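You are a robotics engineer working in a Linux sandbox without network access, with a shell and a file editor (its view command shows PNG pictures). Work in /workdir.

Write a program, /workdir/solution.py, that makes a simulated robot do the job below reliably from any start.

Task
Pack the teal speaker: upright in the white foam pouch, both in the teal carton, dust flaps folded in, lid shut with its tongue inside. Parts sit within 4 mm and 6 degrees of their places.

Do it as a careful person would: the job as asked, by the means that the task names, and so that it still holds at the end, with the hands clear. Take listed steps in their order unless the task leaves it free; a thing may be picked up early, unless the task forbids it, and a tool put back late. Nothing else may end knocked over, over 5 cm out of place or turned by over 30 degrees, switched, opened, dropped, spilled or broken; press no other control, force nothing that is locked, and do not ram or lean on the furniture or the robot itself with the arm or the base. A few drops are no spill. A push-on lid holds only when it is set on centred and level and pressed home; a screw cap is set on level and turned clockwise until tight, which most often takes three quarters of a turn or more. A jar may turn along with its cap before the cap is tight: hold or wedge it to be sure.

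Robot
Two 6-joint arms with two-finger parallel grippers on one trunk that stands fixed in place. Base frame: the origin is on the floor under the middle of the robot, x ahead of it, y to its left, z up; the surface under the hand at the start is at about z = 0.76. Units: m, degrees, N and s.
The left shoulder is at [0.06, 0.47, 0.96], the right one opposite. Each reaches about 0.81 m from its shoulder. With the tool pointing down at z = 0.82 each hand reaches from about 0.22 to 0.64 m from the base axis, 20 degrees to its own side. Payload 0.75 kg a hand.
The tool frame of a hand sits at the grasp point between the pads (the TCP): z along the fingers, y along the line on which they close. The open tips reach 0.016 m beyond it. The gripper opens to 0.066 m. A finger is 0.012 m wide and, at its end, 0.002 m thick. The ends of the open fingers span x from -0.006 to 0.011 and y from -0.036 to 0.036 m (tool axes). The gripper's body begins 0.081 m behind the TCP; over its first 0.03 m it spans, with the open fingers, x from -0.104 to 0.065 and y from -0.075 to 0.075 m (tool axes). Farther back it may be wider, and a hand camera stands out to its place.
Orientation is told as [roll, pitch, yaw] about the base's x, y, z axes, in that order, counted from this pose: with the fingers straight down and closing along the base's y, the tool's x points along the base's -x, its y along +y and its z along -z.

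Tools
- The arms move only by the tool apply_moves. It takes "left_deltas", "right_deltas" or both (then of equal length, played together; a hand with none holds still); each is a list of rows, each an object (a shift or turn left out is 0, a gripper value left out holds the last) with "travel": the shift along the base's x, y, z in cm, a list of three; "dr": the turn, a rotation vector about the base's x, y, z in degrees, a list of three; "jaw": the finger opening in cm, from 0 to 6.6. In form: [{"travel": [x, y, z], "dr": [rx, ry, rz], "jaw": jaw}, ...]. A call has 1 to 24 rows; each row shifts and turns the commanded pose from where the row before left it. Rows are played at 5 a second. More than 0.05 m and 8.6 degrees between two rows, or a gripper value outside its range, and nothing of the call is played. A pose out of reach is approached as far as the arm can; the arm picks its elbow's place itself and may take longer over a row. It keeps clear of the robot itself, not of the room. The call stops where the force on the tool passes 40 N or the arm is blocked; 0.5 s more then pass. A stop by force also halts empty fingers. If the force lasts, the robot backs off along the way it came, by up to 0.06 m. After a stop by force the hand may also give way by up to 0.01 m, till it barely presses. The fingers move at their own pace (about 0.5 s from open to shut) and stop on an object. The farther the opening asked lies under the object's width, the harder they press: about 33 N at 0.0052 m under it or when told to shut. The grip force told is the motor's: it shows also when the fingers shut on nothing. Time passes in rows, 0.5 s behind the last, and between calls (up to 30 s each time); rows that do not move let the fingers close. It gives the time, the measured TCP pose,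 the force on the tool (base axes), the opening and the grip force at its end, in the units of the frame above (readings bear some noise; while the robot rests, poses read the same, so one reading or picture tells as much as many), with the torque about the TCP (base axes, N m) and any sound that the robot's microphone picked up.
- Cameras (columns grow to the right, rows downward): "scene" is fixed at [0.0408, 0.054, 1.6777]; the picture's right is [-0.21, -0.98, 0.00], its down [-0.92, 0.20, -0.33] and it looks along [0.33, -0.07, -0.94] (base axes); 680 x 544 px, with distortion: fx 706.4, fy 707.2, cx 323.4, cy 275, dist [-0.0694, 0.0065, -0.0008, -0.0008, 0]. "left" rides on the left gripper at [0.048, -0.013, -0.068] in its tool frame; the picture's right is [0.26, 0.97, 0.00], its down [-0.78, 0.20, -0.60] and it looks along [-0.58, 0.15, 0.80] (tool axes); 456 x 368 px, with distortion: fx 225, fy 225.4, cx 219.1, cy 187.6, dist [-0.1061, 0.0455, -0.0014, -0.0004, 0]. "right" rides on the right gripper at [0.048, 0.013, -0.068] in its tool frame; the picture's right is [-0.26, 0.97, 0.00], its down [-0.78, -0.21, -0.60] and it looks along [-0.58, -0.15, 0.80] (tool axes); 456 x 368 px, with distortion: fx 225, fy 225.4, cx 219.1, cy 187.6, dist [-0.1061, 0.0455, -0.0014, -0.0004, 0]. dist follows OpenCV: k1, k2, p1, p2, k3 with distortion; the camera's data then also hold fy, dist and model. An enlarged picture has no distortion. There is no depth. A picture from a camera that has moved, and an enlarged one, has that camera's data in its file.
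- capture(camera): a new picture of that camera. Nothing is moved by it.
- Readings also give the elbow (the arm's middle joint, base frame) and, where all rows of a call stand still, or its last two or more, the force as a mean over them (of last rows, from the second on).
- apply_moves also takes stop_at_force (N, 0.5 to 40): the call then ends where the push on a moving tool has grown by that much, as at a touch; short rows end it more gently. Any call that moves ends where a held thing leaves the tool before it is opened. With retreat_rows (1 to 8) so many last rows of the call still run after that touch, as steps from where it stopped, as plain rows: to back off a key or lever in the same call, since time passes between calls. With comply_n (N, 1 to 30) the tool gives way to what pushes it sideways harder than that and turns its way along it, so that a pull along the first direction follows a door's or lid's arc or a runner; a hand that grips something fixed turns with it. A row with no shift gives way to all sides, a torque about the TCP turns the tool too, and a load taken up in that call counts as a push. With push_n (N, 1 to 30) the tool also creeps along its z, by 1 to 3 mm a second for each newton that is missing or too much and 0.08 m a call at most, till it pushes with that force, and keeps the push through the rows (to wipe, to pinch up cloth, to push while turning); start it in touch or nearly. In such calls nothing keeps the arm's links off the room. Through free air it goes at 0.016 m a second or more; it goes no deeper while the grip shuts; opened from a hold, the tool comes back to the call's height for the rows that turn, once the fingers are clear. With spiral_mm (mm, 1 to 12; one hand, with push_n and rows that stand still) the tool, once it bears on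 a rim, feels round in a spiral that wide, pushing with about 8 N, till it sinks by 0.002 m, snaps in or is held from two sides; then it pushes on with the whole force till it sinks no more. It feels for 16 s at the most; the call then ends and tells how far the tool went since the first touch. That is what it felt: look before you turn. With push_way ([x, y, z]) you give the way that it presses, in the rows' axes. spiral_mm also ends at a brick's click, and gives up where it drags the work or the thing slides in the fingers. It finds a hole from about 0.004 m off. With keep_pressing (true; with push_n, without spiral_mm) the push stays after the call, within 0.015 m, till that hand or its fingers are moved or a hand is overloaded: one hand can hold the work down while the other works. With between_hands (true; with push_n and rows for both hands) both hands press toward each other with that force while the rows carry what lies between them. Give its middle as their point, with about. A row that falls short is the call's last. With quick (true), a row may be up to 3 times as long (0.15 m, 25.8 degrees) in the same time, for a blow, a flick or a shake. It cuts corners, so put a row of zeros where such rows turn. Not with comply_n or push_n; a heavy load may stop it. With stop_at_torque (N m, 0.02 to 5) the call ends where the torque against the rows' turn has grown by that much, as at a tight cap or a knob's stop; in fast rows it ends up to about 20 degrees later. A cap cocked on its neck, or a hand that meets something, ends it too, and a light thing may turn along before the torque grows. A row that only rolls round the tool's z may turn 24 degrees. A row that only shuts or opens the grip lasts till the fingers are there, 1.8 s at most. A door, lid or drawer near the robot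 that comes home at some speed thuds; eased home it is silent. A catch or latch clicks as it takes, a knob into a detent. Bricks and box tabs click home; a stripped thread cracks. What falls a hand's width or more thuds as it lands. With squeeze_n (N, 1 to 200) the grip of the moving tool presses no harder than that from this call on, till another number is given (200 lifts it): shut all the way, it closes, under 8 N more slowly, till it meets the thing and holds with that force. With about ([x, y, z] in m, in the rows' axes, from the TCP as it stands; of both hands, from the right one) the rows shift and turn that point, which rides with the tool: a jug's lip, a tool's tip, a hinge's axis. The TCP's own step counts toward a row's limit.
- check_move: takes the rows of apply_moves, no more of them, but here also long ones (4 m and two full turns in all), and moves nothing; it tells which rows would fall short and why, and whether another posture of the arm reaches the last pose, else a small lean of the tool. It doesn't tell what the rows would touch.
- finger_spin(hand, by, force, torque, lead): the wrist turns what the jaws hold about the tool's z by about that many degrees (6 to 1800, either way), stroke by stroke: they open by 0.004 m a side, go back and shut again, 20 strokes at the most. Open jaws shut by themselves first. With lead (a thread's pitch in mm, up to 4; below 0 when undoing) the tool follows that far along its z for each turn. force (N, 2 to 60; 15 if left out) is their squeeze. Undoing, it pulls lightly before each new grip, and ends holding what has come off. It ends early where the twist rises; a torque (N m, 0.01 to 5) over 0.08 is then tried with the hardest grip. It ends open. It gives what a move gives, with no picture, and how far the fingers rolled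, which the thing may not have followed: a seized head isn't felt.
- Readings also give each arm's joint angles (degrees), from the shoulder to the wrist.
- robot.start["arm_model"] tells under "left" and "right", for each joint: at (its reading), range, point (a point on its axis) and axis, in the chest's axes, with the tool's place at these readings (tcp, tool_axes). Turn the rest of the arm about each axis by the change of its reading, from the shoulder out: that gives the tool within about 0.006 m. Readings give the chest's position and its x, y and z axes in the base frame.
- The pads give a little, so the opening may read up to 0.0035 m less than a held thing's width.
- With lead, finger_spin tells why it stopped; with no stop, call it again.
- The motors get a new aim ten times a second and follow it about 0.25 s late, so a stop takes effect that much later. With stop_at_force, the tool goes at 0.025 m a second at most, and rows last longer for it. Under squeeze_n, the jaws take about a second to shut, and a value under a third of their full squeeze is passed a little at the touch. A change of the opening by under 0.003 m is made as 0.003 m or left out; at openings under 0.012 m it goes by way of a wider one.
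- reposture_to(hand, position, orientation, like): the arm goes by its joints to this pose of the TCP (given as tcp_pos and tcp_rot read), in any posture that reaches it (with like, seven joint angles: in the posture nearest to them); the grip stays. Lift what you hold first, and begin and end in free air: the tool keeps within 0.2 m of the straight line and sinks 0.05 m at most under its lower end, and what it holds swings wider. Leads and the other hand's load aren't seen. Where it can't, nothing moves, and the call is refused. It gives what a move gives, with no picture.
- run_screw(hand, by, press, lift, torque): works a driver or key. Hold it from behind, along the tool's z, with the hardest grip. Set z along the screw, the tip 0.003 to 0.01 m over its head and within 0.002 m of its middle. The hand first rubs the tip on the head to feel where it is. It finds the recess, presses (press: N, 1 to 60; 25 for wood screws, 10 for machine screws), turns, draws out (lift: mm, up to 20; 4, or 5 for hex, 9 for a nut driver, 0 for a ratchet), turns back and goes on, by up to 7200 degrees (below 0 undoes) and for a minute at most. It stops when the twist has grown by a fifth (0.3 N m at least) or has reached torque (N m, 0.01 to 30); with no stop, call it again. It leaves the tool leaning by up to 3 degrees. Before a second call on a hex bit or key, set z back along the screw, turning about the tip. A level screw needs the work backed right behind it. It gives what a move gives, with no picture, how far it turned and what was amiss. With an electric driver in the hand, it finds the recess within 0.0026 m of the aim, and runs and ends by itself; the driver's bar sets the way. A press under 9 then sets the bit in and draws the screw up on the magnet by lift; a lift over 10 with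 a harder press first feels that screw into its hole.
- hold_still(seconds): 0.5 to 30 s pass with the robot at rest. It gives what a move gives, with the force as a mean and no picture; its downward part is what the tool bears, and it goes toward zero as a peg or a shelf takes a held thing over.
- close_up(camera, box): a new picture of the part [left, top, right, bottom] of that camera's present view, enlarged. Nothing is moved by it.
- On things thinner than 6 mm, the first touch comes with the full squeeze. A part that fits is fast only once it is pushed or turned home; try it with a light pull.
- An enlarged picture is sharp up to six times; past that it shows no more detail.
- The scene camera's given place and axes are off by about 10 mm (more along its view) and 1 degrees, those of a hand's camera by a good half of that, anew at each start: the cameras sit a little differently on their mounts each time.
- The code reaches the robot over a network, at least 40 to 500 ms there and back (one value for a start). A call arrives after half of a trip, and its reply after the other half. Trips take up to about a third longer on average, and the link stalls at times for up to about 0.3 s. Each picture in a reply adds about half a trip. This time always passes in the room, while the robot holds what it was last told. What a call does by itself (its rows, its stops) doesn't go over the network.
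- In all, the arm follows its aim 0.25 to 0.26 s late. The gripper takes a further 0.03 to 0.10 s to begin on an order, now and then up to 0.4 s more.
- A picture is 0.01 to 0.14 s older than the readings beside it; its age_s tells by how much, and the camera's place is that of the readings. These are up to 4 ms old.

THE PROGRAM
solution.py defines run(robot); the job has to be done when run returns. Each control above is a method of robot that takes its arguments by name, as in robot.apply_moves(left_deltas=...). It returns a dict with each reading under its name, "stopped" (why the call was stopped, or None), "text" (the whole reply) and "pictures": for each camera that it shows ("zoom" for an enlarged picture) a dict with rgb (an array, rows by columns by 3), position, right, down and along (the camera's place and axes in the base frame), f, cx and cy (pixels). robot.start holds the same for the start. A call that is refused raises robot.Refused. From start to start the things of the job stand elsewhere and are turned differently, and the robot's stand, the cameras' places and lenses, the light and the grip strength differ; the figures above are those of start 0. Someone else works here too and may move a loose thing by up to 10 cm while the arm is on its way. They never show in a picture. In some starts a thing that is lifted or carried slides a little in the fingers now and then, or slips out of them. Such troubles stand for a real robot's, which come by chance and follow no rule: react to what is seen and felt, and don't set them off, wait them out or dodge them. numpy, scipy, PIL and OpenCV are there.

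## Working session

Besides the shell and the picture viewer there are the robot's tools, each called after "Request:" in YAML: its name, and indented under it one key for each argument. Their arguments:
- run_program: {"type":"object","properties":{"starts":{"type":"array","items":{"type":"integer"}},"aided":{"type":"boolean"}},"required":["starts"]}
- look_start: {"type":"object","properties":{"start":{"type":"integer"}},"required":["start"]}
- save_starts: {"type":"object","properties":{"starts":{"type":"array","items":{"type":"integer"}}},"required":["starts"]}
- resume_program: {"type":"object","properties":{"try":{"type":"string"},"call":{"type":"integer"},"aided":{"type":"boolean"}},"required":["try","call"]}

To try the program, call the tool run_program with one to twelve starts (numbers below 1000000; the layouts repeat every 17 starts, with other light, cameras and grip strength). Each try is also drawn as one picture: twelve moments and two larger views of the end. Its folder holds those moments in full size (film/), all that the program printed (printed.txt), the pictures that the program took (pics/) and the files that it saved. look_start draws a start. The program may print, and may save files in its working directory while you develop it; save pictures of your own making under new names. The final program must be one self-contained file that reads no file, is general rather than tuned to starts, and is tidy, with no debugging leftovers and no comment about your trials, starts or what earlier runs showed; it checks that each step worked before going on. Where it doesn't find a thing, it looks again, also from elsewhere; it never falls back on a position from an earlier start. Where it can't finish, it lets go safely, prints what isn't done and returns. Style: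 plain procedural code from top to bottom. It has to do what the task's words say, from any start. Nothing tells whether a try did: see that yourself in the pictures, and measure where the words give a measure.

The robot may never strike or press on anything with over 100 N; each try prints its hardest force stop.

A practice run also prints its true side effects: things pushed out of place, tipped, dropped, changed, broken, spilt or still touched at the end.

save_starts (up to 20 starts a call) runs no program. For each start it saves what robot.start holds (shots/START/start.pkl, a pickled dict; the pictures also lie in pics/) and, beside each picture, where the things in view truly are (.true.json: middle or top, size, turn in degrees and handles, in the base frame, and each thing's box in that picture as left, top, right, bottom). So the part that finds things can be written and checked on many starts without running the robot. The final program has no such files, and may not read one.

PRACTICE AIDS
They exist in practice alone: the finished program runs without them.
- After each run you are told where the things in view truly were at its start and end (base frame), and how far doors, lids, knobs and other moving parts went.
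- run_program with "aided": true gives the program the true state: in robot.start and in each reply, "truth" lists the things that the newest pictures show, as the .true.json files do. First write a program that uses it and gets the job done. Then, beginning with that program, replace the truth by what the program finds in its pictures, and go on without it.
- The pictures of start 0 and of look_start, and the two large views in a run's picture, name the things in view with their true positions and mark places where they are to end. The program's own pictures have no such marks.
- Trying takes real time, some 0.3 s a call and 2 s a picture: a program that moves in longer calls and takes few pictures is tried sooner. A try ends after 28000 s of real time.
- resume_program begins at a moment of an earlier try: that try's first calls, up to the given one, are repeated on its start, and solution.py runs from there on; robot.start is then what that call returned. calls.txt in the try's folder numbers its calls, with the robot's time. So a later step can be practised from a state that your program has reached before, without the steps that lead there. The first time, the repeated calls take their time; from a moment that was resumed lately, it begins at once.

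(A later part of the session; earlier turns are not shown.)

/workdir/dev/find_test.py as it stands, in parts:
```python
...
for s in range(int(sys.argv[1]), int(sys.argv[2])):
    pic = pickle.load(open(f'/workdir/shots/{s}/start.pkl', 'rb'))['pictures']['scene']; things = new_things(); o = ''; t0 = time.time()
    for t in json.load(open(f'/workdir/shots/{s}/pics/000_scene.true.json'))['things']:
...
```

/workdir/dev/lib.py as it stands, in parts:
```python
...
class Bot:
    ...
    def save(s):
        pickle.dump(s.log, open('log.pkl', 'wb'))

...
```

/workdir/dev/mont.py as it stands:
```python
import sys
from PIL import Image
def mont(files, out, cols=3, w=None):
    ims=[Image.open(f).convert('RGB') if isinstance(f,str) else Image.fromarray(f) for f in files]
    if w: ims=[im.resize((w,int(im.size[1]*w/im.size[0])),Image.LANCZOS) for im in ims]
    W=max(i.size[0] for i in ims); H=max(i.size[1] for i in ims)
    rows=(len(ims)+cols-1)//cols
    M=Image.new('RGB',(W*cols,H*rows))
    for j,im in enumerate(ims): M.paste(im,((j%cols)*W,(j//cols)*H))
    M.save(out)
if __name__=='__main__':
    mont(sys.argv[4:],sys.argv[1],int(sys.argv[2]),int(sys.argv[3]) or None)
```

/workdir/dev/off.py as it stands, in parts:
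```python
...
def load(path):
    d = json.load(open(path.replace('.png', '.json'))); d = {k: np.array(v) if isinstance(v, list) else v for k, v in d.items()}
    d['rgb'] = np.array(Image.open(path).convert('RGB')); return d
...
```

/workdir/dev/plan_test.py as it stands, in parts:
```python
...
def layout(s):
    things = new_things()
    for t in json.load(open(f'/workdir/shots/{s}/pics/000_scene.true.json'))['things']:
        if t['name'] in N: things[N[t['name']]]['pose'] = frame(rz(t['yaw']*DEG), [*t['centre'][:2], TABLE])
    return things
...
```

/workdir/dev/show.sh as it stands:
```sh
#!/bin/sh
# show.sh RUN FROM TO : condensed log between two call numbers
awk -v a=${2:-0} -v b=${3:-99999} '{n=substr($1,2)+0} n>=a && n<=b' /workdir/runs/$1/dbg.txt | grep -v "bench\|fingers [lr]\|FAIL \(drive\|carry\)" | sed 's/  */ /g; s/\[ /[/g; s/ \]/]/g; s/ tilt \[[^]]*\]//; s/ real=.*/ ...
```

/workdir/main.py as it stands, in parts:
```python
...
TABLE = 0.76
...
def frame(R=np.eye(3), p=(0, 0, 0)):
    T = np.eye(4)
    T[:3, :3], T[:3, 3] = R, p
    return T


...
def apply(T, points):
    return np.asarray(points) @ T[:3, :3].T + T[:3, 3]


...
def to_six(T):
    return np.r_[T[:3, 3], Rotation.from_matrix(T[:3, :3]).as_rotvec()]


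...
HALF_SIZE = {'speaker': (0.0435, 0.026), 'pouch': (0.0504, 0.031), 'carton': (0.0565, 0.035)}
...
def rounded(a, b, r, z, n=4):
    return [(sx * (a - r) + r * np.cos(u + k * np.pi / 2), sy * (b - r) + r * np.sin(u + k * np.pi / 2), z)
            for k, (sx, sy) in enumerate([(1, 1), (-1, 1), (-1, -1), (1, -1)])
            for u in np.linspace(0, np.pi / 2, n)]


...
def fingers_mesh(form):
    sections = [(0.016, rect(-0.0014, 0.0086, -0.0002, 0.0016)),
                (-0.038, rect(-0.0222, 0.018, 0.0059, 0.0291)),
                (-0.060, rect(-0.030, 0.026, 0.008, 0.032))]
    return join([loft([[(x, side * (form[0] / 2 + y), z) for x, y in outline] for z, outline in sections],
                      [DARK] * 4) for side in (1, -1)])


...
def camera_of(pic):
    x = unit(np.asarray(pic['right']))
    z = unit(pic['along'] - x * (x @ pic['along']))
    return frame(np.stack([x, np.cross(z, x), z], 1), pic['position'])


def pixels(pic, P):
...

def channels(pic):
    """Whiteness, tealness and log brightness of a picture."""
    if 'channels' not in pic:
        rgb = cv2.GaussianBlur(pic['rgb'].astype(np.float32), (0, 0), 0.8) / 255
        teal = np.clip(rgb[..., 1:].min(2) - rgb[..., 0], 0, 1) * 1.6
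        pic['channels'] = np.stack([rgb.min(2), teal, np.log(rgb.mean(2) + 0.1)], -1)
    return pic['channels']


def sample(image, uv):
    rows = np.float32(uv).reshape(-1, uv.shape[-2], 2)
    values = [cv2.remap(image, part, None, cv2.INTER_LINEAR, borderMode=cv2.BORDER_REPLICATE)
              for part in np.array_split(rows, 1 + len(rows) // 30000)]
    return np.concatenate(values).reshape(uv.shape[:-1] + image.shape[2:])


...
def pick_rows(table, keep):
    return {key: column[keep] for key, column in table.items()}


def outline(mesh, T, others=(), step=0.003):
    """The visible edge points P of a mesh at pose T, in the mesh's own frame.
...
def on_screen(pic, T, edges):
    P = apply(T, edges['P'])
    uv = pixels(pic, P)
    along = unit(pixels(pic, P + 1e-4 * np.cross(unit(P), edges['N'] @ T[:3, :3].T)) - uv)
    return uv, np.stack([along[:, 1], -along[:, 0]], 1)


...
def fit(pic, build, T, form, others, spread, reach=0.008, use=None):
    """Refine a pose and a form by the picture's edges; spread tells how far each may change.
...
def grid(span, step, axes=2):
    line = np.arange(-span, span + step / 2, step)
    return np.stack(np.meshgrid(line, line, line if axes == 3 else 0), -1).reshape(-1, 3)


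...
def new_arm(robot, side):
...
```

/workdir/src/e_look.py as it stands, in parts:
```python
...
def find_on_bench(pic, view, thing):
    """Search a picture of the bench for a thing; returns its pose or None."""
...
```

```bash
cd /workdir; W=230 sh dev/show.sh 032_start0 0 175 | grep -v "settle\|look . \(pouch\|carton\|speaker\) fit [0-9]* q\(0.[89]\|1\)" | head -70; echo; W=230 sh dev/show.sh 032_start2 0 120 | grep -v "settle" | sed -n 1,45p
```

```text
[18] CK stock car [386, 155, 819] -56.0 t0 f+ 132.0 f- 132.0 lid 140.1 pou [435, -34, 805] 177.0 t0 spe [297, -122, 808] 43.0 t0 tongue 100.0 t=48.7
[18] == move speaker right pitch 10 pouch t=48.7
[26] lower True [-0.8 -1.7 0.4]
[27] jaw 0 {'squeeze_n': 25} 0.0517 22.4
[28] CK pick car [386, 155, 819] -56.0 t0 f+ 132.0 f- 132.0 lid 140.1 pou [435, -34, 805] 177.0 t0 spe [304, -180, 828] 44.0 t0 tongue 100.0 t=65.1
[30] hold fit 31 q0.93 gap 0.0517 change [0.4 -0.7 -0.4 0.2 0.2 -0.] tips [-2.7 -0.6 67.4]
[32] hold fit 33 q0.92 gap 0.0517 change [0.2 -0.3 -0.3 0.2 0.1 0.] tips [-3. -0.3 67.7]
[32] look r pouch fit 34 q0.33 NONE
[34] lower True [-1. 0.5 -1.6]
[35] lower True [-0.3 0.6 -0.7]
[36] hold fit 35 q0.88 gap 0.0517 change [-0.1 0.2 -2. 0.6 0.5 -0.3] tips [-2.7 -0.7 69.6]
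[38] jaw 0 {'squeeze_n': 3} 0.0519 4.1
[39] jaw 0.057 {} 0.057 0.0
[42] SEAT speaker q0.75 [3.3 -0.6 3.9 0. 0. -0.2] car [386, 155, 819] -56.0 t0 pou [437, -40, 805] 176.0 t0 spe [441, -41, 812] -4.0 t0
[42] CK carry car [386, 155, 819] -56.0 t0 f+ 132.0 f- 132.0 lid 140.1 pou [437, -40, 805] 176.0 t0 spe [441, -41, 812] -4.0 t0 tongue 100.0 t=89.2
[42] == move pouch left pitch 20 carton t=89.2
[70] lower True [-0.3 -0.4 4.1]
[77] jaw 0 {'squeeze_n': 25} 0.0564 22.5
[78] CK pick car [386, 155, 819] -56.0 t0 f+ 132.0 f- 132.0 lid 140.1 pou [435, -40, 826] 176.0 t1 spe [439, -40, 833] -4.0 t1 tongue 100.0 t=159.4
[81] hold fit 49 q0.99 gap 0.0564 change [-0.3 0.4 -6.3 0.1 -0.7 -0.2] tips [0.1 0.2 88.3]
[83] hold fit 51 q1.00 gap 0.0564 change [-0. -0. -0. -0.1 0.1 0.] tips [0.1 0.2 88.4]
[85] lower True [-0.9 -0.1 -1.3]
[86] ! apply_moves stopped in row 8 (left hand): the held thing left the tool
[86] FAIL lower the left arm was stopped: stopped in row 8 (left hand): the held thing left the tool
[88] jaw 0.014 {} 0.0145 0.0
[90] jaw 0.066 {'squeeze_n': 200} 0.0656 0.0
[92] CK stock car [388, 154, 819] -57.0 t0 f+ 131.9 f- 132.1 lid 141.2 pou [389, 152, 809] -60.0 t0 spe [387, 154, 816] 120.0 t0 tongue 100.0 t=187.2
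[92] == move carton left pitch 0 [305. 12. -60.] t=187.2
[98] lower True [-1. -0.4 0.1]
[99] jaw 0 {'squeeze_n': 25} 0.0007 17.5
[100] CK pick car [387, 157, 834] -57.0 t1 f+ 132.0 f- 132.2 lid 141.3 pou [389, 155, 824] -60.0 t1 spe [387, 158, 831] 119.0 t1 tongue 100.0 t=214.4
[101] ! apply_moves stopped in row 9 (left hand): the held thing left the tool
[104] jaw 0.014 {} 0.0139 0.1
[106] jaw 0.066 {'squeeze_n': 200} 0.0658 0.0
[120] FAIL take_stock the carton is not in sight fit 118 0.26
[135] FAIL take_stock the carton is not in sight fit 166 0.32
[150] FAIL take_stock the carton is not in sight fit 214 0.2
[165] FAIL take_stock the carton is not in sight fit 262 0.3

[9] look r pouch fit 22 q1.00 change [7.8 6.6 -0.6 1.6] vs truth [-12.5 7.2 -0.6]
[12] look r pouch fit 24 q1.00 change [-2.1 -0.8 0.3 0.1] vs truth [-13.9 5.4 -0.3]
[14] look r pouch fit 25 q1.00 change [2. -1.1 -0.1 -1.4] vs truth [-11.6 5.6 -0.4]
[16] look r pouch fit 26 q1.00 change [0.1 0.7 0.3 0.4] vs truth [-11.9 6.2 -0.1]
[18] look r pouch fit 27 q0.99 change [-0.3 0.3 0.2 -0.1] vs truth [-12.2 6.3 0.1]
[18] CK stock car [350, -5, 819] 48.0 t0 f+ 132.0 f- 132.0 lid 140.1 pou [447, -164, 805] 30.0 t0 spe [473, 44, 808] -103.0 t0 tongue 100.0 t=40.1
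[18] == move speaker left pitch 20 [215. 56. 0.] t=40.1
[23] look l carton fit 30 q0.81 change [7.3 -14.1 -0.9 2.5] vs truth [1.5 6. -0.9] folds [133.6 75.1 116.5 14.] f+ 132.0 f- 132.0 lid 140.1 tongue 100.0
[26] look l carton fit 32 q0.88 change [1.5 -0.4 0.7 -0.3] vs truth [2.7 6.8 -0.2] folds [131.8 134.5 137.3 28.] f+ 132.0 f- 132.0 lid 140.1 tongue 100.0
[28] look l carton fit 33 q0.84 change [1.7 0.1 0.3 -0.3] vs truth [3.8 8.2 0.1] folds [132.4 129.3 156.6 6.6] f+ 132.0 f- 132.0 lid 140.1 tongue 100.0
[30] look l carton fit 34 q0.72 change [1.9 -0.8 0.3 -0.] vs truth [5.7 9.1 0.4] folds [130.8 132.2 139.3 6.6] f+ 132.0 f- 132.0 lid 140.1 tongue 100.0
[32] look l carton fit 35 q0.83 change [-1.6 0.1 -0.3 0.4] vs truth [4.5 8. 0.] folds [133.7 131.7 131.7 6.6] f+ 132.0 f- 132.0 lid 140.1 tongue 100.0
[34] look l speaker fit 36 q0.97 change [-3.2 14.9 0. 2.] vs truth [4.6 10.3 0.]
[36] look l speaker fit 37 q0.99 change [1.2 0.1 0.5 -0.1] vs truth [4.5 9.1 0.6]
[38] lower True [-0.6 -0.7 -2.2]
[39] jaw 0 {'squeeze_n': 25} 0.0516 23.8
[40] CK pick car [350, -5, 819] 48.0 t0 f+ 132.0 f- 132.0 lid 140.1 pou [447, -164, 805] 30.0 t0 spe [469, 45, 819] -104.0 t1 tongue 100.0 t=83.4
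[44] FAIL measure_hold the speaker has moved in the fingers fit 39 0.18
[49] CK stock car [350, -5, 819] 48.0 t0 f+ 132.0 f- 132.0 lid 140.1 pou [447, -164, 805] 30.0 t0 spe [317, 480, 1024] 178.0 t65 tongue 100.0 t=108.7
[49] == move speaker left pitch 20 [215. 56. 0.] t=108.7
[52] FAIL measure_hold the speaker has moved in the fingers fit 57 0.14
[57] CK stock car [350, -5, 819] 48.0 t0 f+ 132.0 f- 132.0 lid 140.1 pou [447, -164, 805] 30.0 t0 spe [319, 482, 1031] 179.0 t78 tongue 100.0 t=141.9
[57] == move speaker left pitch 20 [215. 56. 0.] t=141.9
[60] FAIL measure_hold the speaker has moved in the fingers fit 75 0.12
[65] CK stock car [350, -5, 819] 48.0 t0 f+ 132.0 f- 132.0 lid 140.1 pou [447, -164, 805] 30.0 t0 spe [318, 481, 1034] -178.0 t82 tongue 100.0 t=174.5
[65] == move speaker left pitch 20 [215. 56. 0.] t=174.5
[68] FAIL measure_hold the speaker has moved in the fingers fit 93 0.11
[73] CK stock car [350, -5, 819] 48.0 t0 f+ 132.0 f- 132.0 lid 140.1 pou [447, -164, 805] 30.0 t0 spe [319, 483, 1030] 178.0 t79 tongue 100.0 t=209.2
[73] == move speaker left pitch 20 [215. 56. 0.] t=209.2
[76] FAIL measure_hold the speaker has moved in the fingers fit 111 0.13
[81] CK stock car [350, -5, 819] 48.0 t0 f+ 132.0 f- 132.0 lid 140.1 pou [447, -164, 805] 30.0 t0 spe [319, 485, 1030] 178.0 t78 tongue 100.0 t=242.4
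[81] == move speaker left pitch 20 [215. 56. 0.] t=242.4
[84] FAIL measure_hold the speaker has moved in the fingers fit 129 0.1
[89] CK stock car [350, -5, 819] 48.0 t0 f+ 132.0 f- 132.0 lid 140.1 pou [447, -164, 805] 30.0 t0 spe [319, 484, 1031] -179.0 t83 tongue 100.0 t=275.6
[89] == move speaker left pitch 20 [215. 56. 0.] t=275.6
[92] FAIL measure_hold the speaker has moved in the fingers fit 147 0.1
[97] CK stock car [350, -5, 819] 48.0 t0 f+ 132.0 f- 132.0 lid 140.1 pou [447, -164, 805] 30.0 t0 spe [317, 485, 1026] 178.0 t79 tongue 100.0 t=310.1
[97] == move speaker left pitch 20 [215. 56. 0.] t=310.1
[100] FAIL measure_hold the speaker has moved in the fingers fit 165 0.12
[102] FAIL measure_hold the speaker has moved in the fingers fit 167 0.11
[102] END car [350, -5, 819] 48.0 t0 f+ 132.0 f- 132.0 lid 140.1 pou [447, -164, 805] 30.0 t0 spe [228, 68, 831] 24.0 t68 tongue 100.0 t=334.1
```

```bash
cd /workdir/runs/032_start2; ls film | head -20; sed -n 36,52p calls.txt | cut -c1-260; python3 ../../dev/mont.py /tmp/m.png 3 1350 fit_037.jpg fit_038.jpg fit_056.jpg $(ls film/* | sed -n 3,5p)
```

```text
00_0s.png
01_20s.png
02_46s.png
03_82s.png
04_103s.png
05_126s.png
06_159s.png
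07_193s.png
08_227s.png
09_275s.png
10_310s.png
11_334s.png
36 77.8 s close_up
37 79.3 s apply_moves
38 80.7 s apply_moves
39 82.1 s apply_moves
40 83.4 s apply_moves
41 88.9 s apply_moves
42 94.2 s apply_moves
43 96.6 s apply_moves
44 96.6 s close_up
45 97.6 s apply_moves
46 102.9 s apply_moves
47 107.9 s apply_moves
48 108.7 s apply_moves
49 108.8 s capture
50 125.9 s apply_moves
51 129.7 s apply_moves
52 129.7 s close_up
```

View /tmp/m.png

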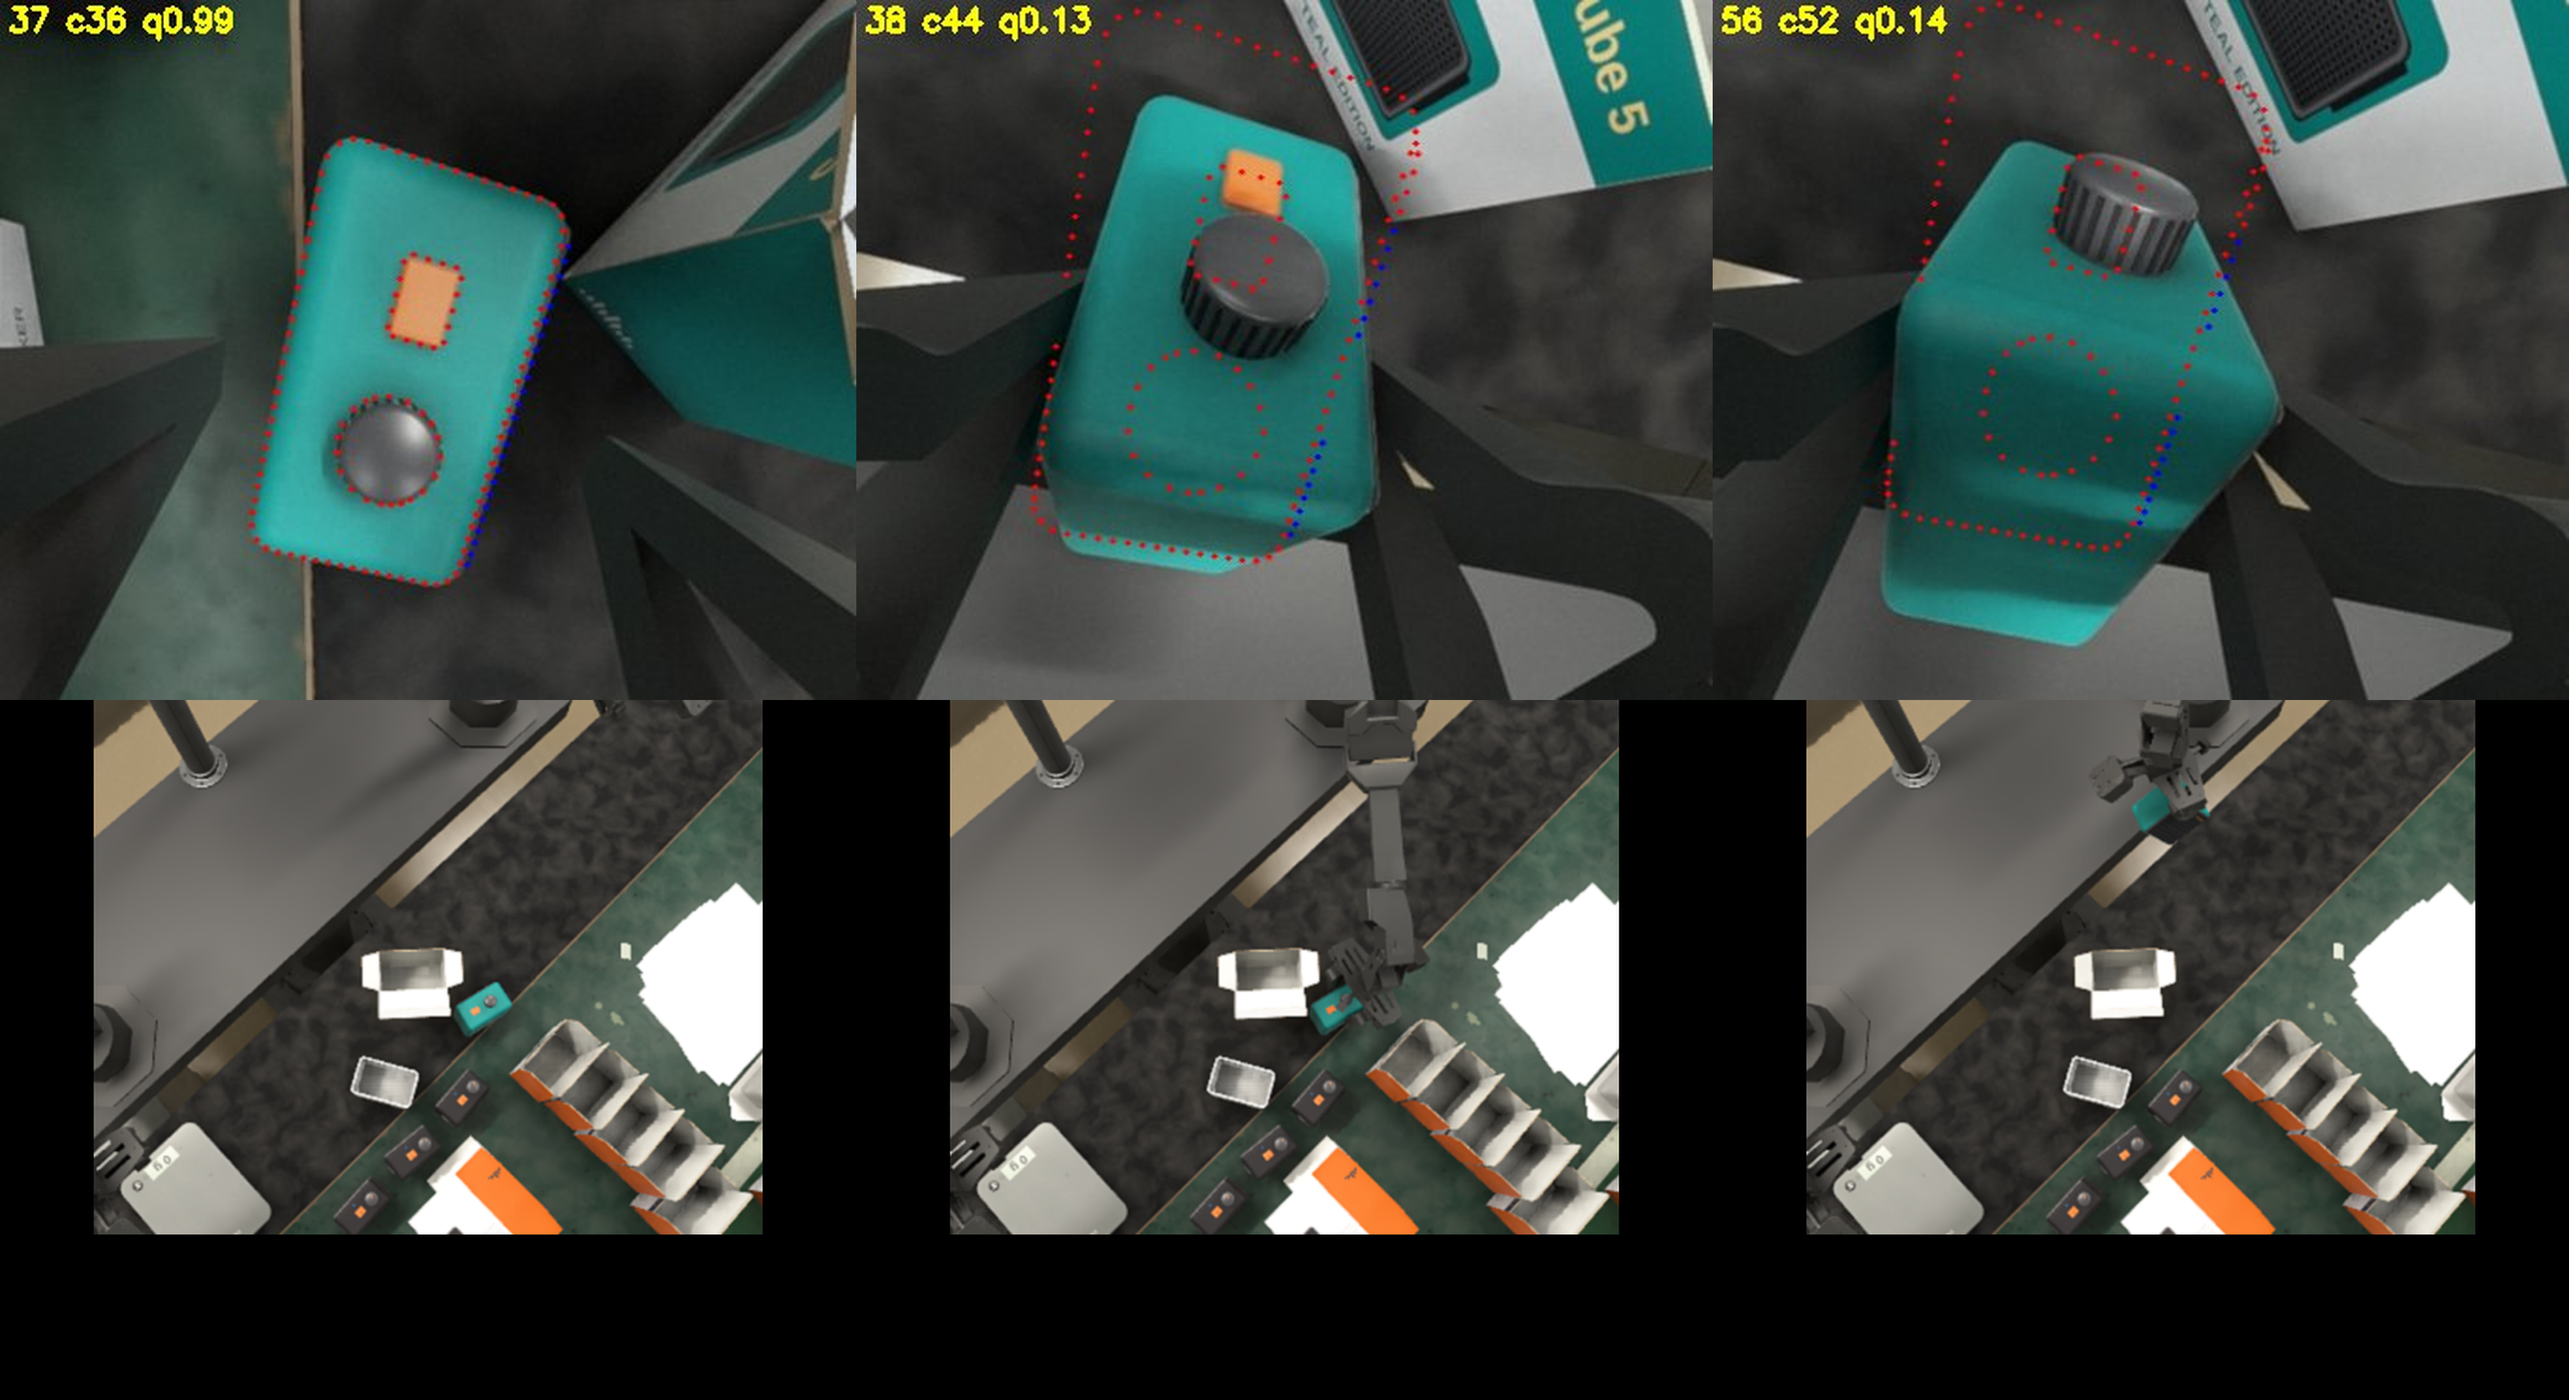

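```bash
cd /workdir
cat > /tmp/edge.py <<'E'
import sys; sys.path.insert(0,'/workdir/dev'); sys.path.insert(0,'/workdir')
from plan_test import *
def far_edge(pic):
    x, y = np.meshgrid(np.arange(0.40, 0.68, 0.002), np.arange(-0.25, 0.25, 0.004))
    points = apply(inv(camera_of(pic)), np.stack([x, y, np.full_like(x, TABLE)], -1))
    rgb = np.log(sample(np.float32(pic['rgb']), pixels(pic, points)) + 8)
    green = np.clip(rgb[..., 1] - rgb[..., 0], -0.4, 0.4)
    step = cv2.filter2D(green, -1, np.float32([[-1]*8+[0]*3+[1]*8])/8, borderType=cv2.BORDER_REPLICATE)
    s = np.median(step,0)
    k=s.argmax(); rival=s[np.abs(np.arange(len(s))-k)>12].max()
    return x[0,k], s[k], rival
for s in range(17):
    o=''
    for k in (s,s+17):
        pic=pickle.load(open(f'/workdir/shots/{k}/start.pkl','rb'))['pictures']['scene']
        th=layout(k); p=find_on_bench(pic,camera_of(pic),th['pouch']); err=(th['pouch']['pose']-p)[0,3]
        e,v,r=far_edge(pic); o+=f' | near {e+err-0.28:.3f} step {v:.2f} rival {r:.2f} err {err*1000:.0f}'
    feet=np.concatenate([apply(t['pose'], rounded(*HALF_SIZE[n],0,0)) for n,t in th.items()])
    print(s,o,'hull',feet[:,0].min().round(3),feet[:,0].max().round(3))
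E
python3 /tmp/edge.py; ls runs/032_start2/pics | head -30 | tr '\n' ' '; cat runs/032_start2/pics/$(ls runs/032_start2/pics | grep json | sed -n 8p) | head -c 600
```

```text
0  | near 0.233 step 0.15 rival 0.03 err -7 | near 0.226 step 0.22 rival 0.13 err -8 hull 0.247 0.487
1  | near 0.324 step 0.31 rival 0.00 err 14 | near 0.326 step 0.33 rival 0.00 err 2 hull 0.357 0.522
2  | near 0.228 step 0.24 rival 0.01 err 16 | near 0.224 step 0.25 rival 0.01 err -0 hull 0.286 0.508
3  | near 0.226 step 0.25 rival 0.06 err 2 | near 0.227 step 0.19 rival 0.03 err 3 hull 0.269 0.493
4  | near 0.328 step 0.30 rival 0.00 err -10 | near 0.330 step 0.30 rival 0.01 err 2 hull 0.349 0.514
000_left.json 000_left.png 000_right.json 000_right.png 000_scene.json 000_scene.png 006_scene.json 006_scene.png 007_zoom.json 007_zoom.png 010_zoom.json 010_zoom.png 011_zoom.json 011_zoom.png 014_zoom.json 014_zoom.png 015_zoom.json 015_zoom.png 017_zoom.json 017_zoom.png 020_zoom.json 020_zoom.png 022_zoom.json 022_zoom.png 025_zoom.json 025_zoom.png 027_zoom.json 027_zoom.png 028_zoom.json 028_zoom.png {"position": [0.4098, -0.1333, 1.0526], "right": [0.8127, 0.5794, 0.0621], "down": [0.4085, -0.6425, 0.6483], "along": [0.4155, -0.5016, -0.7588], "f": 211.1, "cx": 218.7, "cy": 189.2, "age_s": 0.029}Traceback (most recent call last):
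  File "/tmp/edge.py", line 16, in <module>
    th=layout(k); p=find_on_bench(pic,camera_of(pic),th['pouch']); err=(th['pouch']['pose']-p)[0,3]
                                                                        ~~~~~~~~~~~~~~~~~~~^~
TypeError: unsupported operand type(s) for -: 'float' and 'NoneType'
```

```bash
cd /workdir; sed -i "s/th=layout(k); p=find_on_bench(pic,camera_of(pic),th\['pouch'\]); err=(th\['pouch'\]\['pose'\]-p)\[0,3\]/th=layout(k); err=next((th[n]['pose']-p)[0,3] for n in ('pouch','speaker','carton') for p in [find_on_bench(pic,camera_of(pic),th[n])] if p is not None)/; s/for s in range(17)/for s in range(5,17)/" /tmp/edge.py; python3 /tmp/edge.py
cat > /tmp/fing.py <<'E'
import sys, json, glob; sys.path.insert(0,'/workdir')
from main import *
from PIL import Image
np.set_printoptions(precision=1, suppress=True, linewidth=200)
for s in (0,1,2,4,5,6):
    d=f'/workdir/runs/032_start{s}/pics'
    print(s,[(f.split('/')[-1][:3], j['f'],j['cx'],j['cy']) for f in sorted(glob.glob(d+'/*zoom.json')) for j in [json.load(open(f))] if j['f']<215 and Image.open(f[:-4]+'png').size==(456,368)][:8])
E
python3 /tmp/fing.py; grep fingers runs/032_start*/dbg.txt | cut -c9-
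```

```text
5  | near 0.275 step 0.23 rival 0.03 err 5 | near 0.274 step 0.28 rival 0.09 err 12 hull 0.318 0.514
6  | near 0.272 step 0.24 rival 0.01 err 2 | near 0.270 step 0.26 rival 0.00 err 0 hull 0.298 0.556
7  | near 0.230 step 0.19 rival 0.03 err -18 | near 0.240 step 0.03 rival 0.01 err -12 hull 0.231 0.485
8  | near 0.224 step 0.21 rival 0.12 err 6 | near 0.230 step 0.21 rival 0.08 err -6 hull 0.356 0.501
9  | near 0.230 step 0.20 rival 0.00 err -14 | near 0.223 step 0.22 rival 0.00 err 15 hull 0.248 0.501
10  | near 0.276 step 0.27 rival 0.11 err 4 | near 0.276 step 0.27 rival 0.12 err 8 hull 0.292 0.515
11  | near 0.224 step 0.23 rival 0.18 err 14 | near 0.226 step 0.24 rival 0.18 err 12 hull 0.248 0.503
12  | near 0.224 step 0.23 rival 0.00 err 16 | near 0.227 step 0.24 rival 0.01 err -17 hull 0.258 0.493
13  | near 0.322 step 0.32 rival 0.01 err 12 | near 0.327 step 0.30 rival 0.00 err 7 hull 0.387 0.542
14  | near 0.275 step 0.30 rival 0.12 err 15 | near 0.280 step 0.24 rival 0.01 err -12 hull 0.298 0.476
15  | near 0.280 step 0.24 rival 0.01 err -4 | near 0.274 step 0.24 rival 0.03 err 12 hull 0.348 0.549
16  | near 0.354 step 0.04 rival 0.00 err 18 | near 0.227 step 0.24 rival 0.00 err -3 hull 0.265 0.489
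0 []
1 []
2 []
4 []
5 []
6 []
_start0/dbg.txt:[6] fingers r q1.00 [-2.   -0.13  4.3   0.11  0.    0.08]
_start0/dbg.txt:[8] fingers r q0.96 [-2.   -0.18  4.23  0.07 -0.    0.16]
_start0/dbg.txt:[11] fingers r q0.96 [-2.04 -0.04  4.07  0.02 -0.    0.14]
_start0/dbg.txt:[44] fingers l q0.70 [ 4.98 -0.3  -0.34 -0.02  0.03  0.05]
_start0/dbg.txt:[46] fingers l q0.87 [ 3.1   2.26 -8.5  -0.03  0.05 -0.15]
_start0/dbg.txt:[49] fingers l q0.96 [ 3.11  2.4  -8.88 -0.07  0.03 -0.05]
_start1/dbg.txt:[6] fingers r q1.00 [-0.27 -4.71 -1.62  0.06 -0.06  0.16]
_start1/dbg.txt:[8] fingers r q0.93 [-0.38 -4.52 -1.96  0.05 -0.01  0.15]
_start1/dbg.txt:[11] fingers r q0.86 [-2.26 -6.24  5.89  0.01  0.01 -0.07]
_start1/dbg.txt:[46] fingers l q0.83 [-5.    6.66  0.85  0.03  0.04 -0.05]
_start1/dbg.txt:[48] fingers l q0.74 [-2.61  4.88  8.25  0.02  0.02  0.06]
_start1/dbg.txt:[51] fingers l q0.93 [-5.    6.45  1.68  0.04  0.05 -0.1 ]
_start2/dbg.txt:[6] fingers r q0.88 [-0.04 -8.25 -5.39 -0.03 -0.01  0.05]
_start2/dbg.txt:[8] fingers r q0.97 [-0.12 -8.35 -4.99 -0.03  0.01  0.09]
_start2/dbg.txt:[11] fingers r q0.88 [-0.26 -8.5  -5.04 -0.07 -0.01 -0.05]
_start2/dbg.txt:[20] fingers l q0.70 [  1.   -18.1   17.64   0.01   0.01   0.03]
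_start2/dbg.txt:[22] fingers l q0.87 [ 1.07  1.19  3.64  0.01 -0.01  0.16]
_start2/dbg.txt:[25] fingers l q0.91 [-1.07  3.24 -4.57  0.05  0.02 -0.07]
_start2/dbg.txt:[44] FAIL measure_hold the speaker has moved in the fingers fit 39 0.18
_start2/dbg.txt:[44] FAIL carry the speaker has moved in the fingers fit 39 0.18
_start2/dbg.txt:[52] FAIL measure_hold the speaker has moved in the fingers fit 57 0.14
_start2/dbg.txt:[52] FAIL carry the speaker has moved in the fingers fit 57 0.14
_start2/dbg.txt:[60] FAIL measure_hold the speaker has moved in the fingers fit 75 0.12
_start2/dbg.txt:[60] FAIL carry the speaker has moved in the fingers fit 75 0.12
_start2/dbg.txt:[68] FAIL measure_hold the speaker has moved in the fingers fit 93 0.11
_start2/dbg.txt:[68] FAIL carry the speaker has moved in the fingers fit 93 0.11
_start2/dbg.txt:[76] FAIL measure_hold the speaker has moved in the fingers fit 111 0.13
_start2/dbg.txt:[76] FAIL carry the speaker has moved in the fingers fit 111 0.13
_start2/dbg.txt:[84] FAIL measure_hold the speaker has moved in the fingers fit 129 0.1
_start2/dbg.txt:[84] FAIL carry the speaker has moved in the fingers fit 129 0.1
_start2/dbg.txt:[92] FAIL measure_hold the speaker has moved in the fingers fit 147 0.1
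_start2/dbg.txt:[92] FAIL carry the speaker has moved in the fingers fit 147 0.1
_start2/dbg.txt:[100] FAIL measure_hold the speaker has moved in the fingers fit 165 0.12
_start2/dbg.txt:[100] FAIL carry the speaker has moved in the fingers fit 165 0.12
_start2/dbg.txt:[102] FAIL measure_hold the speaker has moved in the fingers fit 167 0.11
_start4/dbg.txt:[6] fingers r q0.98 [ 4.69  1.81 -5.33  0.02 -0.07  0.36]
_start4/dbg.txt:[8] fingers r q1.00 [ 4.55  1.96 -5.62  0.01 -0.04  0.26]
_start4/dbg.txt:[11] fingers r q0.93 [ 2.38  0.17  0.76 -0.08  0.04 -0.13]
_start4/dbg.txt:[75] fingers l q0.79 [ 6.95 -3.3  -0.71  0.   -0.   -0.14]
_start4/dbg.txt:[77] fingers l q0.95 [ 6.83 -3.75 -0.16  0.05  0.02 -0.32]
_start4/dbg.txt:[84] fingers l q0.84 [ 6.93 -3.32 -0.63  0.03  0.   -0.16]
_start4/dbg.txt:[86] fingers l q0.95 [ 6.81 -3.78 -0.25  0.03  0.03 -0.32]
_start4/dbg.txt:[93] fingers l q0.82 [ 6.96 -3.24 -0.76  0.02 -0.01 -0.11]
_start4/dbg.txt:[95] fingers l q1.00 [ 6.85 -3.76 -0.31  0.01  0.01 -0.32]
_start4/dbg.txt:[102] fingers l q0.81 [ 6.95 -3.31 -0.69  0.03 -0.   -0.13]
_start4/dbg.txt:[104] fingers l q1.00 [ 6.83 -3.75 -0.22  0.04  0.02 -0.34]
_start4/dbg.txt:[111] fingers l q0.86 [ 6.93 -3.28 -0.72  0.03 -0.   -0.15]
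_start4/dbg.txt:[113] fingers l q1.00 [ 6.82 -3.75 -0.27  0.03  0.02 -0.32]
_start4/dbg.txt:[120] fingers l q0.77 [ 6.94 -3.29 -0.71  0.03  0.   -0.14]
_start4/dbg.txt:[122] fingers l q0.98 [ 6.82 -3.77 -0.27  0.03  0.03 -0.31]
_start5/dbg.txt:[6] fingers r q0.98 [  1.27   0.86 -12.09   0.01  -0.05   0.03]
_start5/dbg.txt:[8] fingers r q0.93 [ 2.2  -5.03  7.2   0.06 -0.07  0.2 ]
_start5/dbg.txt:[11] fingers r q0.91 [  1.21   0.95 -12.25   0.03   0.01   0.12]
_start5/dbg.txt:[63] fingers l q0.77 [ 1.65  2.66 -5.54 -0.06 -0.    0.15]
_start5/dbg.txt:[65] fingers l q0.88 [ 1.7   2.73 -5.41 -0.08 -0.02  0.12]
_start5/dbg.txt:[68] fingers l q0.95 [ 1.58  2.53 -5.06 -0.06 -0.    0.11]
_start6/dbg.txt:[6] fingers r q1.00 [ 1.2   4.74 -7.21 -0.01 -0.04 -0.  ]
_start6/dbg.txt:[8] fingers r q0.85 [ 1.1   4.99 -7.92  0.01 -0.01  0.08]
_start6/dbg.txt:[11] fingers r q0.94 [ 1.24  4.69 -7.29 -0.02  0.02  0.11]
_start6/dbg.txt:[48] fingers l q0.84 [-1.04  1.25  7.59  0.05  0.01  0.04]
_start6/dbg.txt:[50] fingers l q0.93 [-0.98  1.08  7.86  0.08  0.02  0.06]
_start6/dbg.txt:[53] fingers l q0.91 [-1.07  1.17  7.7   0.08 -0.01  0.05]
```

```bash
cd /workdir; cat > /tmp/fing.py <<'E'
import sys, json, glob; sys.path.insert(0,'/workdir')
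from main import *
from PIL import Image
np.set_printoptions(precision=1, suppress=True, linewidth=200)
import pickle
def load(f):
    j=json.load(open(f)); j['rgb']=np.array(Image.open(f[:-4]+'png').convert('RGB')); 
    for k in ('position','right','down','along'): j[k]=np.array(j[k])
    return j
def scores(pic, T, form):
    edges = outline(fingers_mesh(form), T, step=0.002)
    edges = pick_rows(edges, edges['P'][:,2]>-0.025)
    smooth = cv2.GaussianBlur(channels(pic)[..., 2], (0, 0), 1.2)
    slopes = np.stack([cv2.Sobel(smooth, cv2.CV_32F, 1, 0), cv2.Sobel(smooth, cv2.CV_32F, 0, 1)], -1) / 4
    out=[]
    for some in np.array_split(shifts, 20):
        slope = sample(slopes, pixels(pic, apply(T, edges['P'])[None] + some[:, None]))
        across = np.abs((slope * on_screen(pic, T, edges)[1]).sum(-1))
        out.append(np.minimum(across * (across / (norm(slope, axis=-1) + 1e-6)) ** 4, 0.06).mean(1))
    return np.concatenate(out)
shifts = grid(0.018, 0.001, axes=3)
tiles=[]
for s in (0,1,2,4,5,6):
    d=f'/workdir/runs/032_start{s}/pics'
    class R: start=pickle.load(open(f'/workdir/shots/{s}/start.pkl','rb'))
    fs=[f for f in sorted(glob.glob(d+'/*zoom.json')) if json.load(open(f))['f']<222 and abs(json.load(open(f))['cx']-219)<25 and abs(json.load(open(f))['cy']-187)<25]
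    lines=[l.split() for l in open(d+'/../dbg.txt') if ' fingers ' in l and 'FAIL' not in l]
    for side in ('right','left'):
        arm=new_arm(R,side); T=inv(arm['given']); form=np.array([0.0656])
        fs=[d+'/%03d_zoom.json'%(int(l[0][1:-1])+k) for l in lines if l[2]==side[0] for k in (0,1,2,3) ]
        import os
        allz=sorted(glob.glob(d+'/*zoom.json'))
        # the n-th picture call
        calls=[l.split() for l in open(d+'/../calls.txt')]
        zc=[int(c[0]) for c in calls if c[-1]=='close_up']
        pics=[load(allz[zc.index(int(l[0][1:-1]))]) for l in lines if l[2]==side[0]][:3]
        S=[scores(p,T,form) for p in pics]
        mx=dict(pics[0]); mx.pop('channels'); mx['rgb']=np.max([p['rgb'] for p in pics],0)
        res=[]
        for name,sc in (('sum',sum(S)),('maximg',scores(mx,T,form))):
            k=sc.argmax(); riv=sc[norm(shifts-shifts[k],axis=1)>0.005].max()
            U,_,q=fit(mx,fingers_mesh,frame(p=shifts[k])@T,form,(),[0.01]*3+[0.006]*3+[1e-6],0.0015,lambda e:e['P'][:,2]>-0.025)
            res.append(f"{name} {to_six(inv(arm['given'])@inv(U))[:3]*1000} q{q:.2f} rival {riv/sc[k]:.2f}")
        print(s,side,*res)
        img=mx['rgb'].copy(); e=outline(fingers_mesh(form),U); 
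        for p in pixels(mx,apply(U,e['P'][e['P'][:,2]>-0.025])): cv2.circle(img,tuple(np.round(p).astype(int)),1,(255,0,0),-1)
        tiles.append(img[120:])
Image.fromarray(np.vstack([np.hstack(tiles[i:i+3]) for i in range(0,12,3)])).save('/tmp/m.png')
E
python3 /tmp/fing.py; sed -i 's/s = np.median(step,0)/s = np.quantile(step,0.65,axis=0)/; s/for s in range(5,17)/for s in (0,7,11,16)/' /tmp/edge.py; python3 /tmp/edge.py
```

```text
0 right sum [-2.  -0.4  5.1] q1.00 rival 0.83 maximg [-2.  -0.4  5.1] q1.00 rival 0.91
0 left sum [ 3.   2.2 -8.1] q0.93 rival 0.93 maximg [ 3.   2.2 -8.1] q0.93 rival 0.94
1 right sum [-0.3 -4.9 -0.9] q0.96 rival 0.91 maximg [-0.3 -4.9 -0.9] q0.96 rival 0.86
1 left sum [-4.9  6.2  2.2] q0.87 rival 0.95 maximg [-4.9  6.1  2.2] q0.87 rival 0.96
2 right sum [-0.2 -8.8 -3.6] q0.91 rival 0.89 maximg [-0.2 -8.8 -3.5] q0.91 rival 0.95
2 left sum [-1.   3.2 -3.6] q0.93 rival 0.96 maximg [-1.   3.2 -3.6] q0.93 rival 0.90
4 right sum [ 4.6  1.5 -4.5] q1.00 rival 0.96 maximg [ 4.6  1.5 -4.5] q1.00 rival 0.95
4 left sum [ 6.8 -3.9  0.5] q0.96 rival 0.89 maximg [ 6.8 -3.9  0.5] q0.96 rival 0.87
5 right sum [  1.2   0.6 -10.9] q1.00 rival 0.93 maximg [  1.2   0.6 -10.9] q1.00 rival 0.96
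5 left sum [ 1.6  2.3 -4.2] q1.00 rival 0.88 maximg [ 1.6  2.3 -4.2] q1.00 rival 0.90
6 right sum [ 1.2  4.4 -6.3] q0.94 rival 0.89 maximg [ 1.2  4.4 -6.3] q0.94 rival 0.99
6 left sum [-1.   0.9  8.4] q0.98 rival 0.75 maximg [-1.   0.9  8.4] q0.98 rival 0.80
0  | near 0.229 step 0.26 rival 0.06 err -7 | near 0.226 step 0.26 rival 0.20 err -8 hull 0.247 0.487
7  | near 0.228 step 0.21 rival 0.06 err -18 | near 0.238 step 0.09 rival 0.05 err -12 hull 0.231 0.485
11  | near 0.224 step 0.24 rival 0.21 err 14 | near 0.226 step 0.25 rival 0.22 err 12 hull 0.248 0.503
16  | near 0.356 step 0.11 rival 0.01 err 18 | near 0.227 step 0.26 rival 0.01 err -3 hull 0.265 0.489
```

View /tmp/m.png

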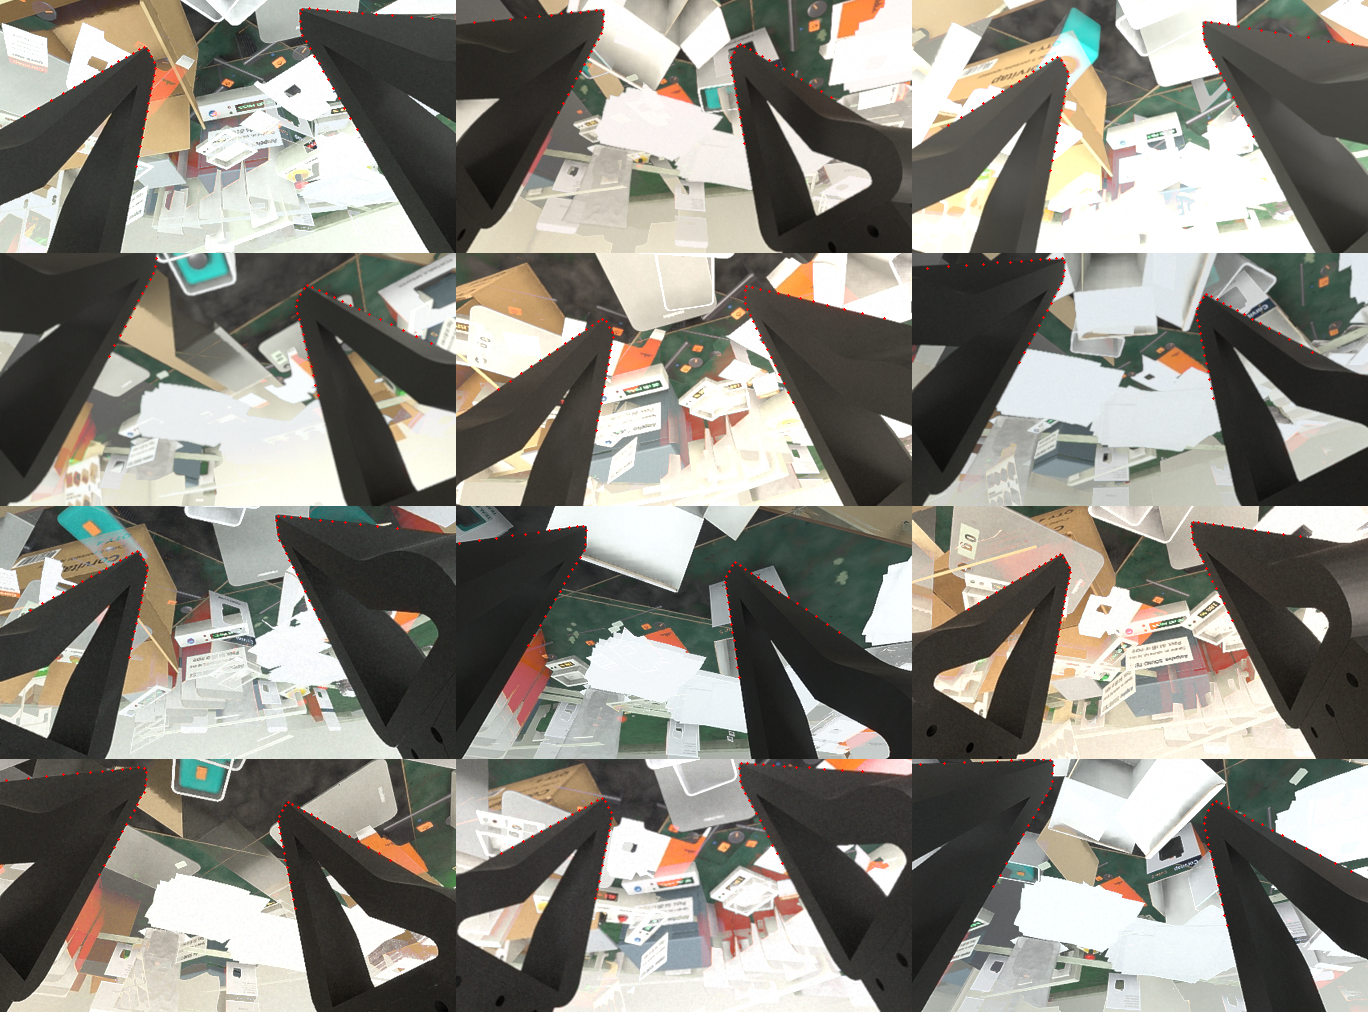

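```bash
cd /workdir; python3 - <<'E'
from PIL import Image
import pickle, numpy as np
Image.fromarray(np.hstack([pickle.load(open(f'shots/{s}/start.pkl','rb'))['pictures']['scene']['rgb'][::3,::3].repeat(2,0).repeat(2,1) for s in (16,24,28)])).save('/tmp/m.png')
E
```

```text
(no output)
```

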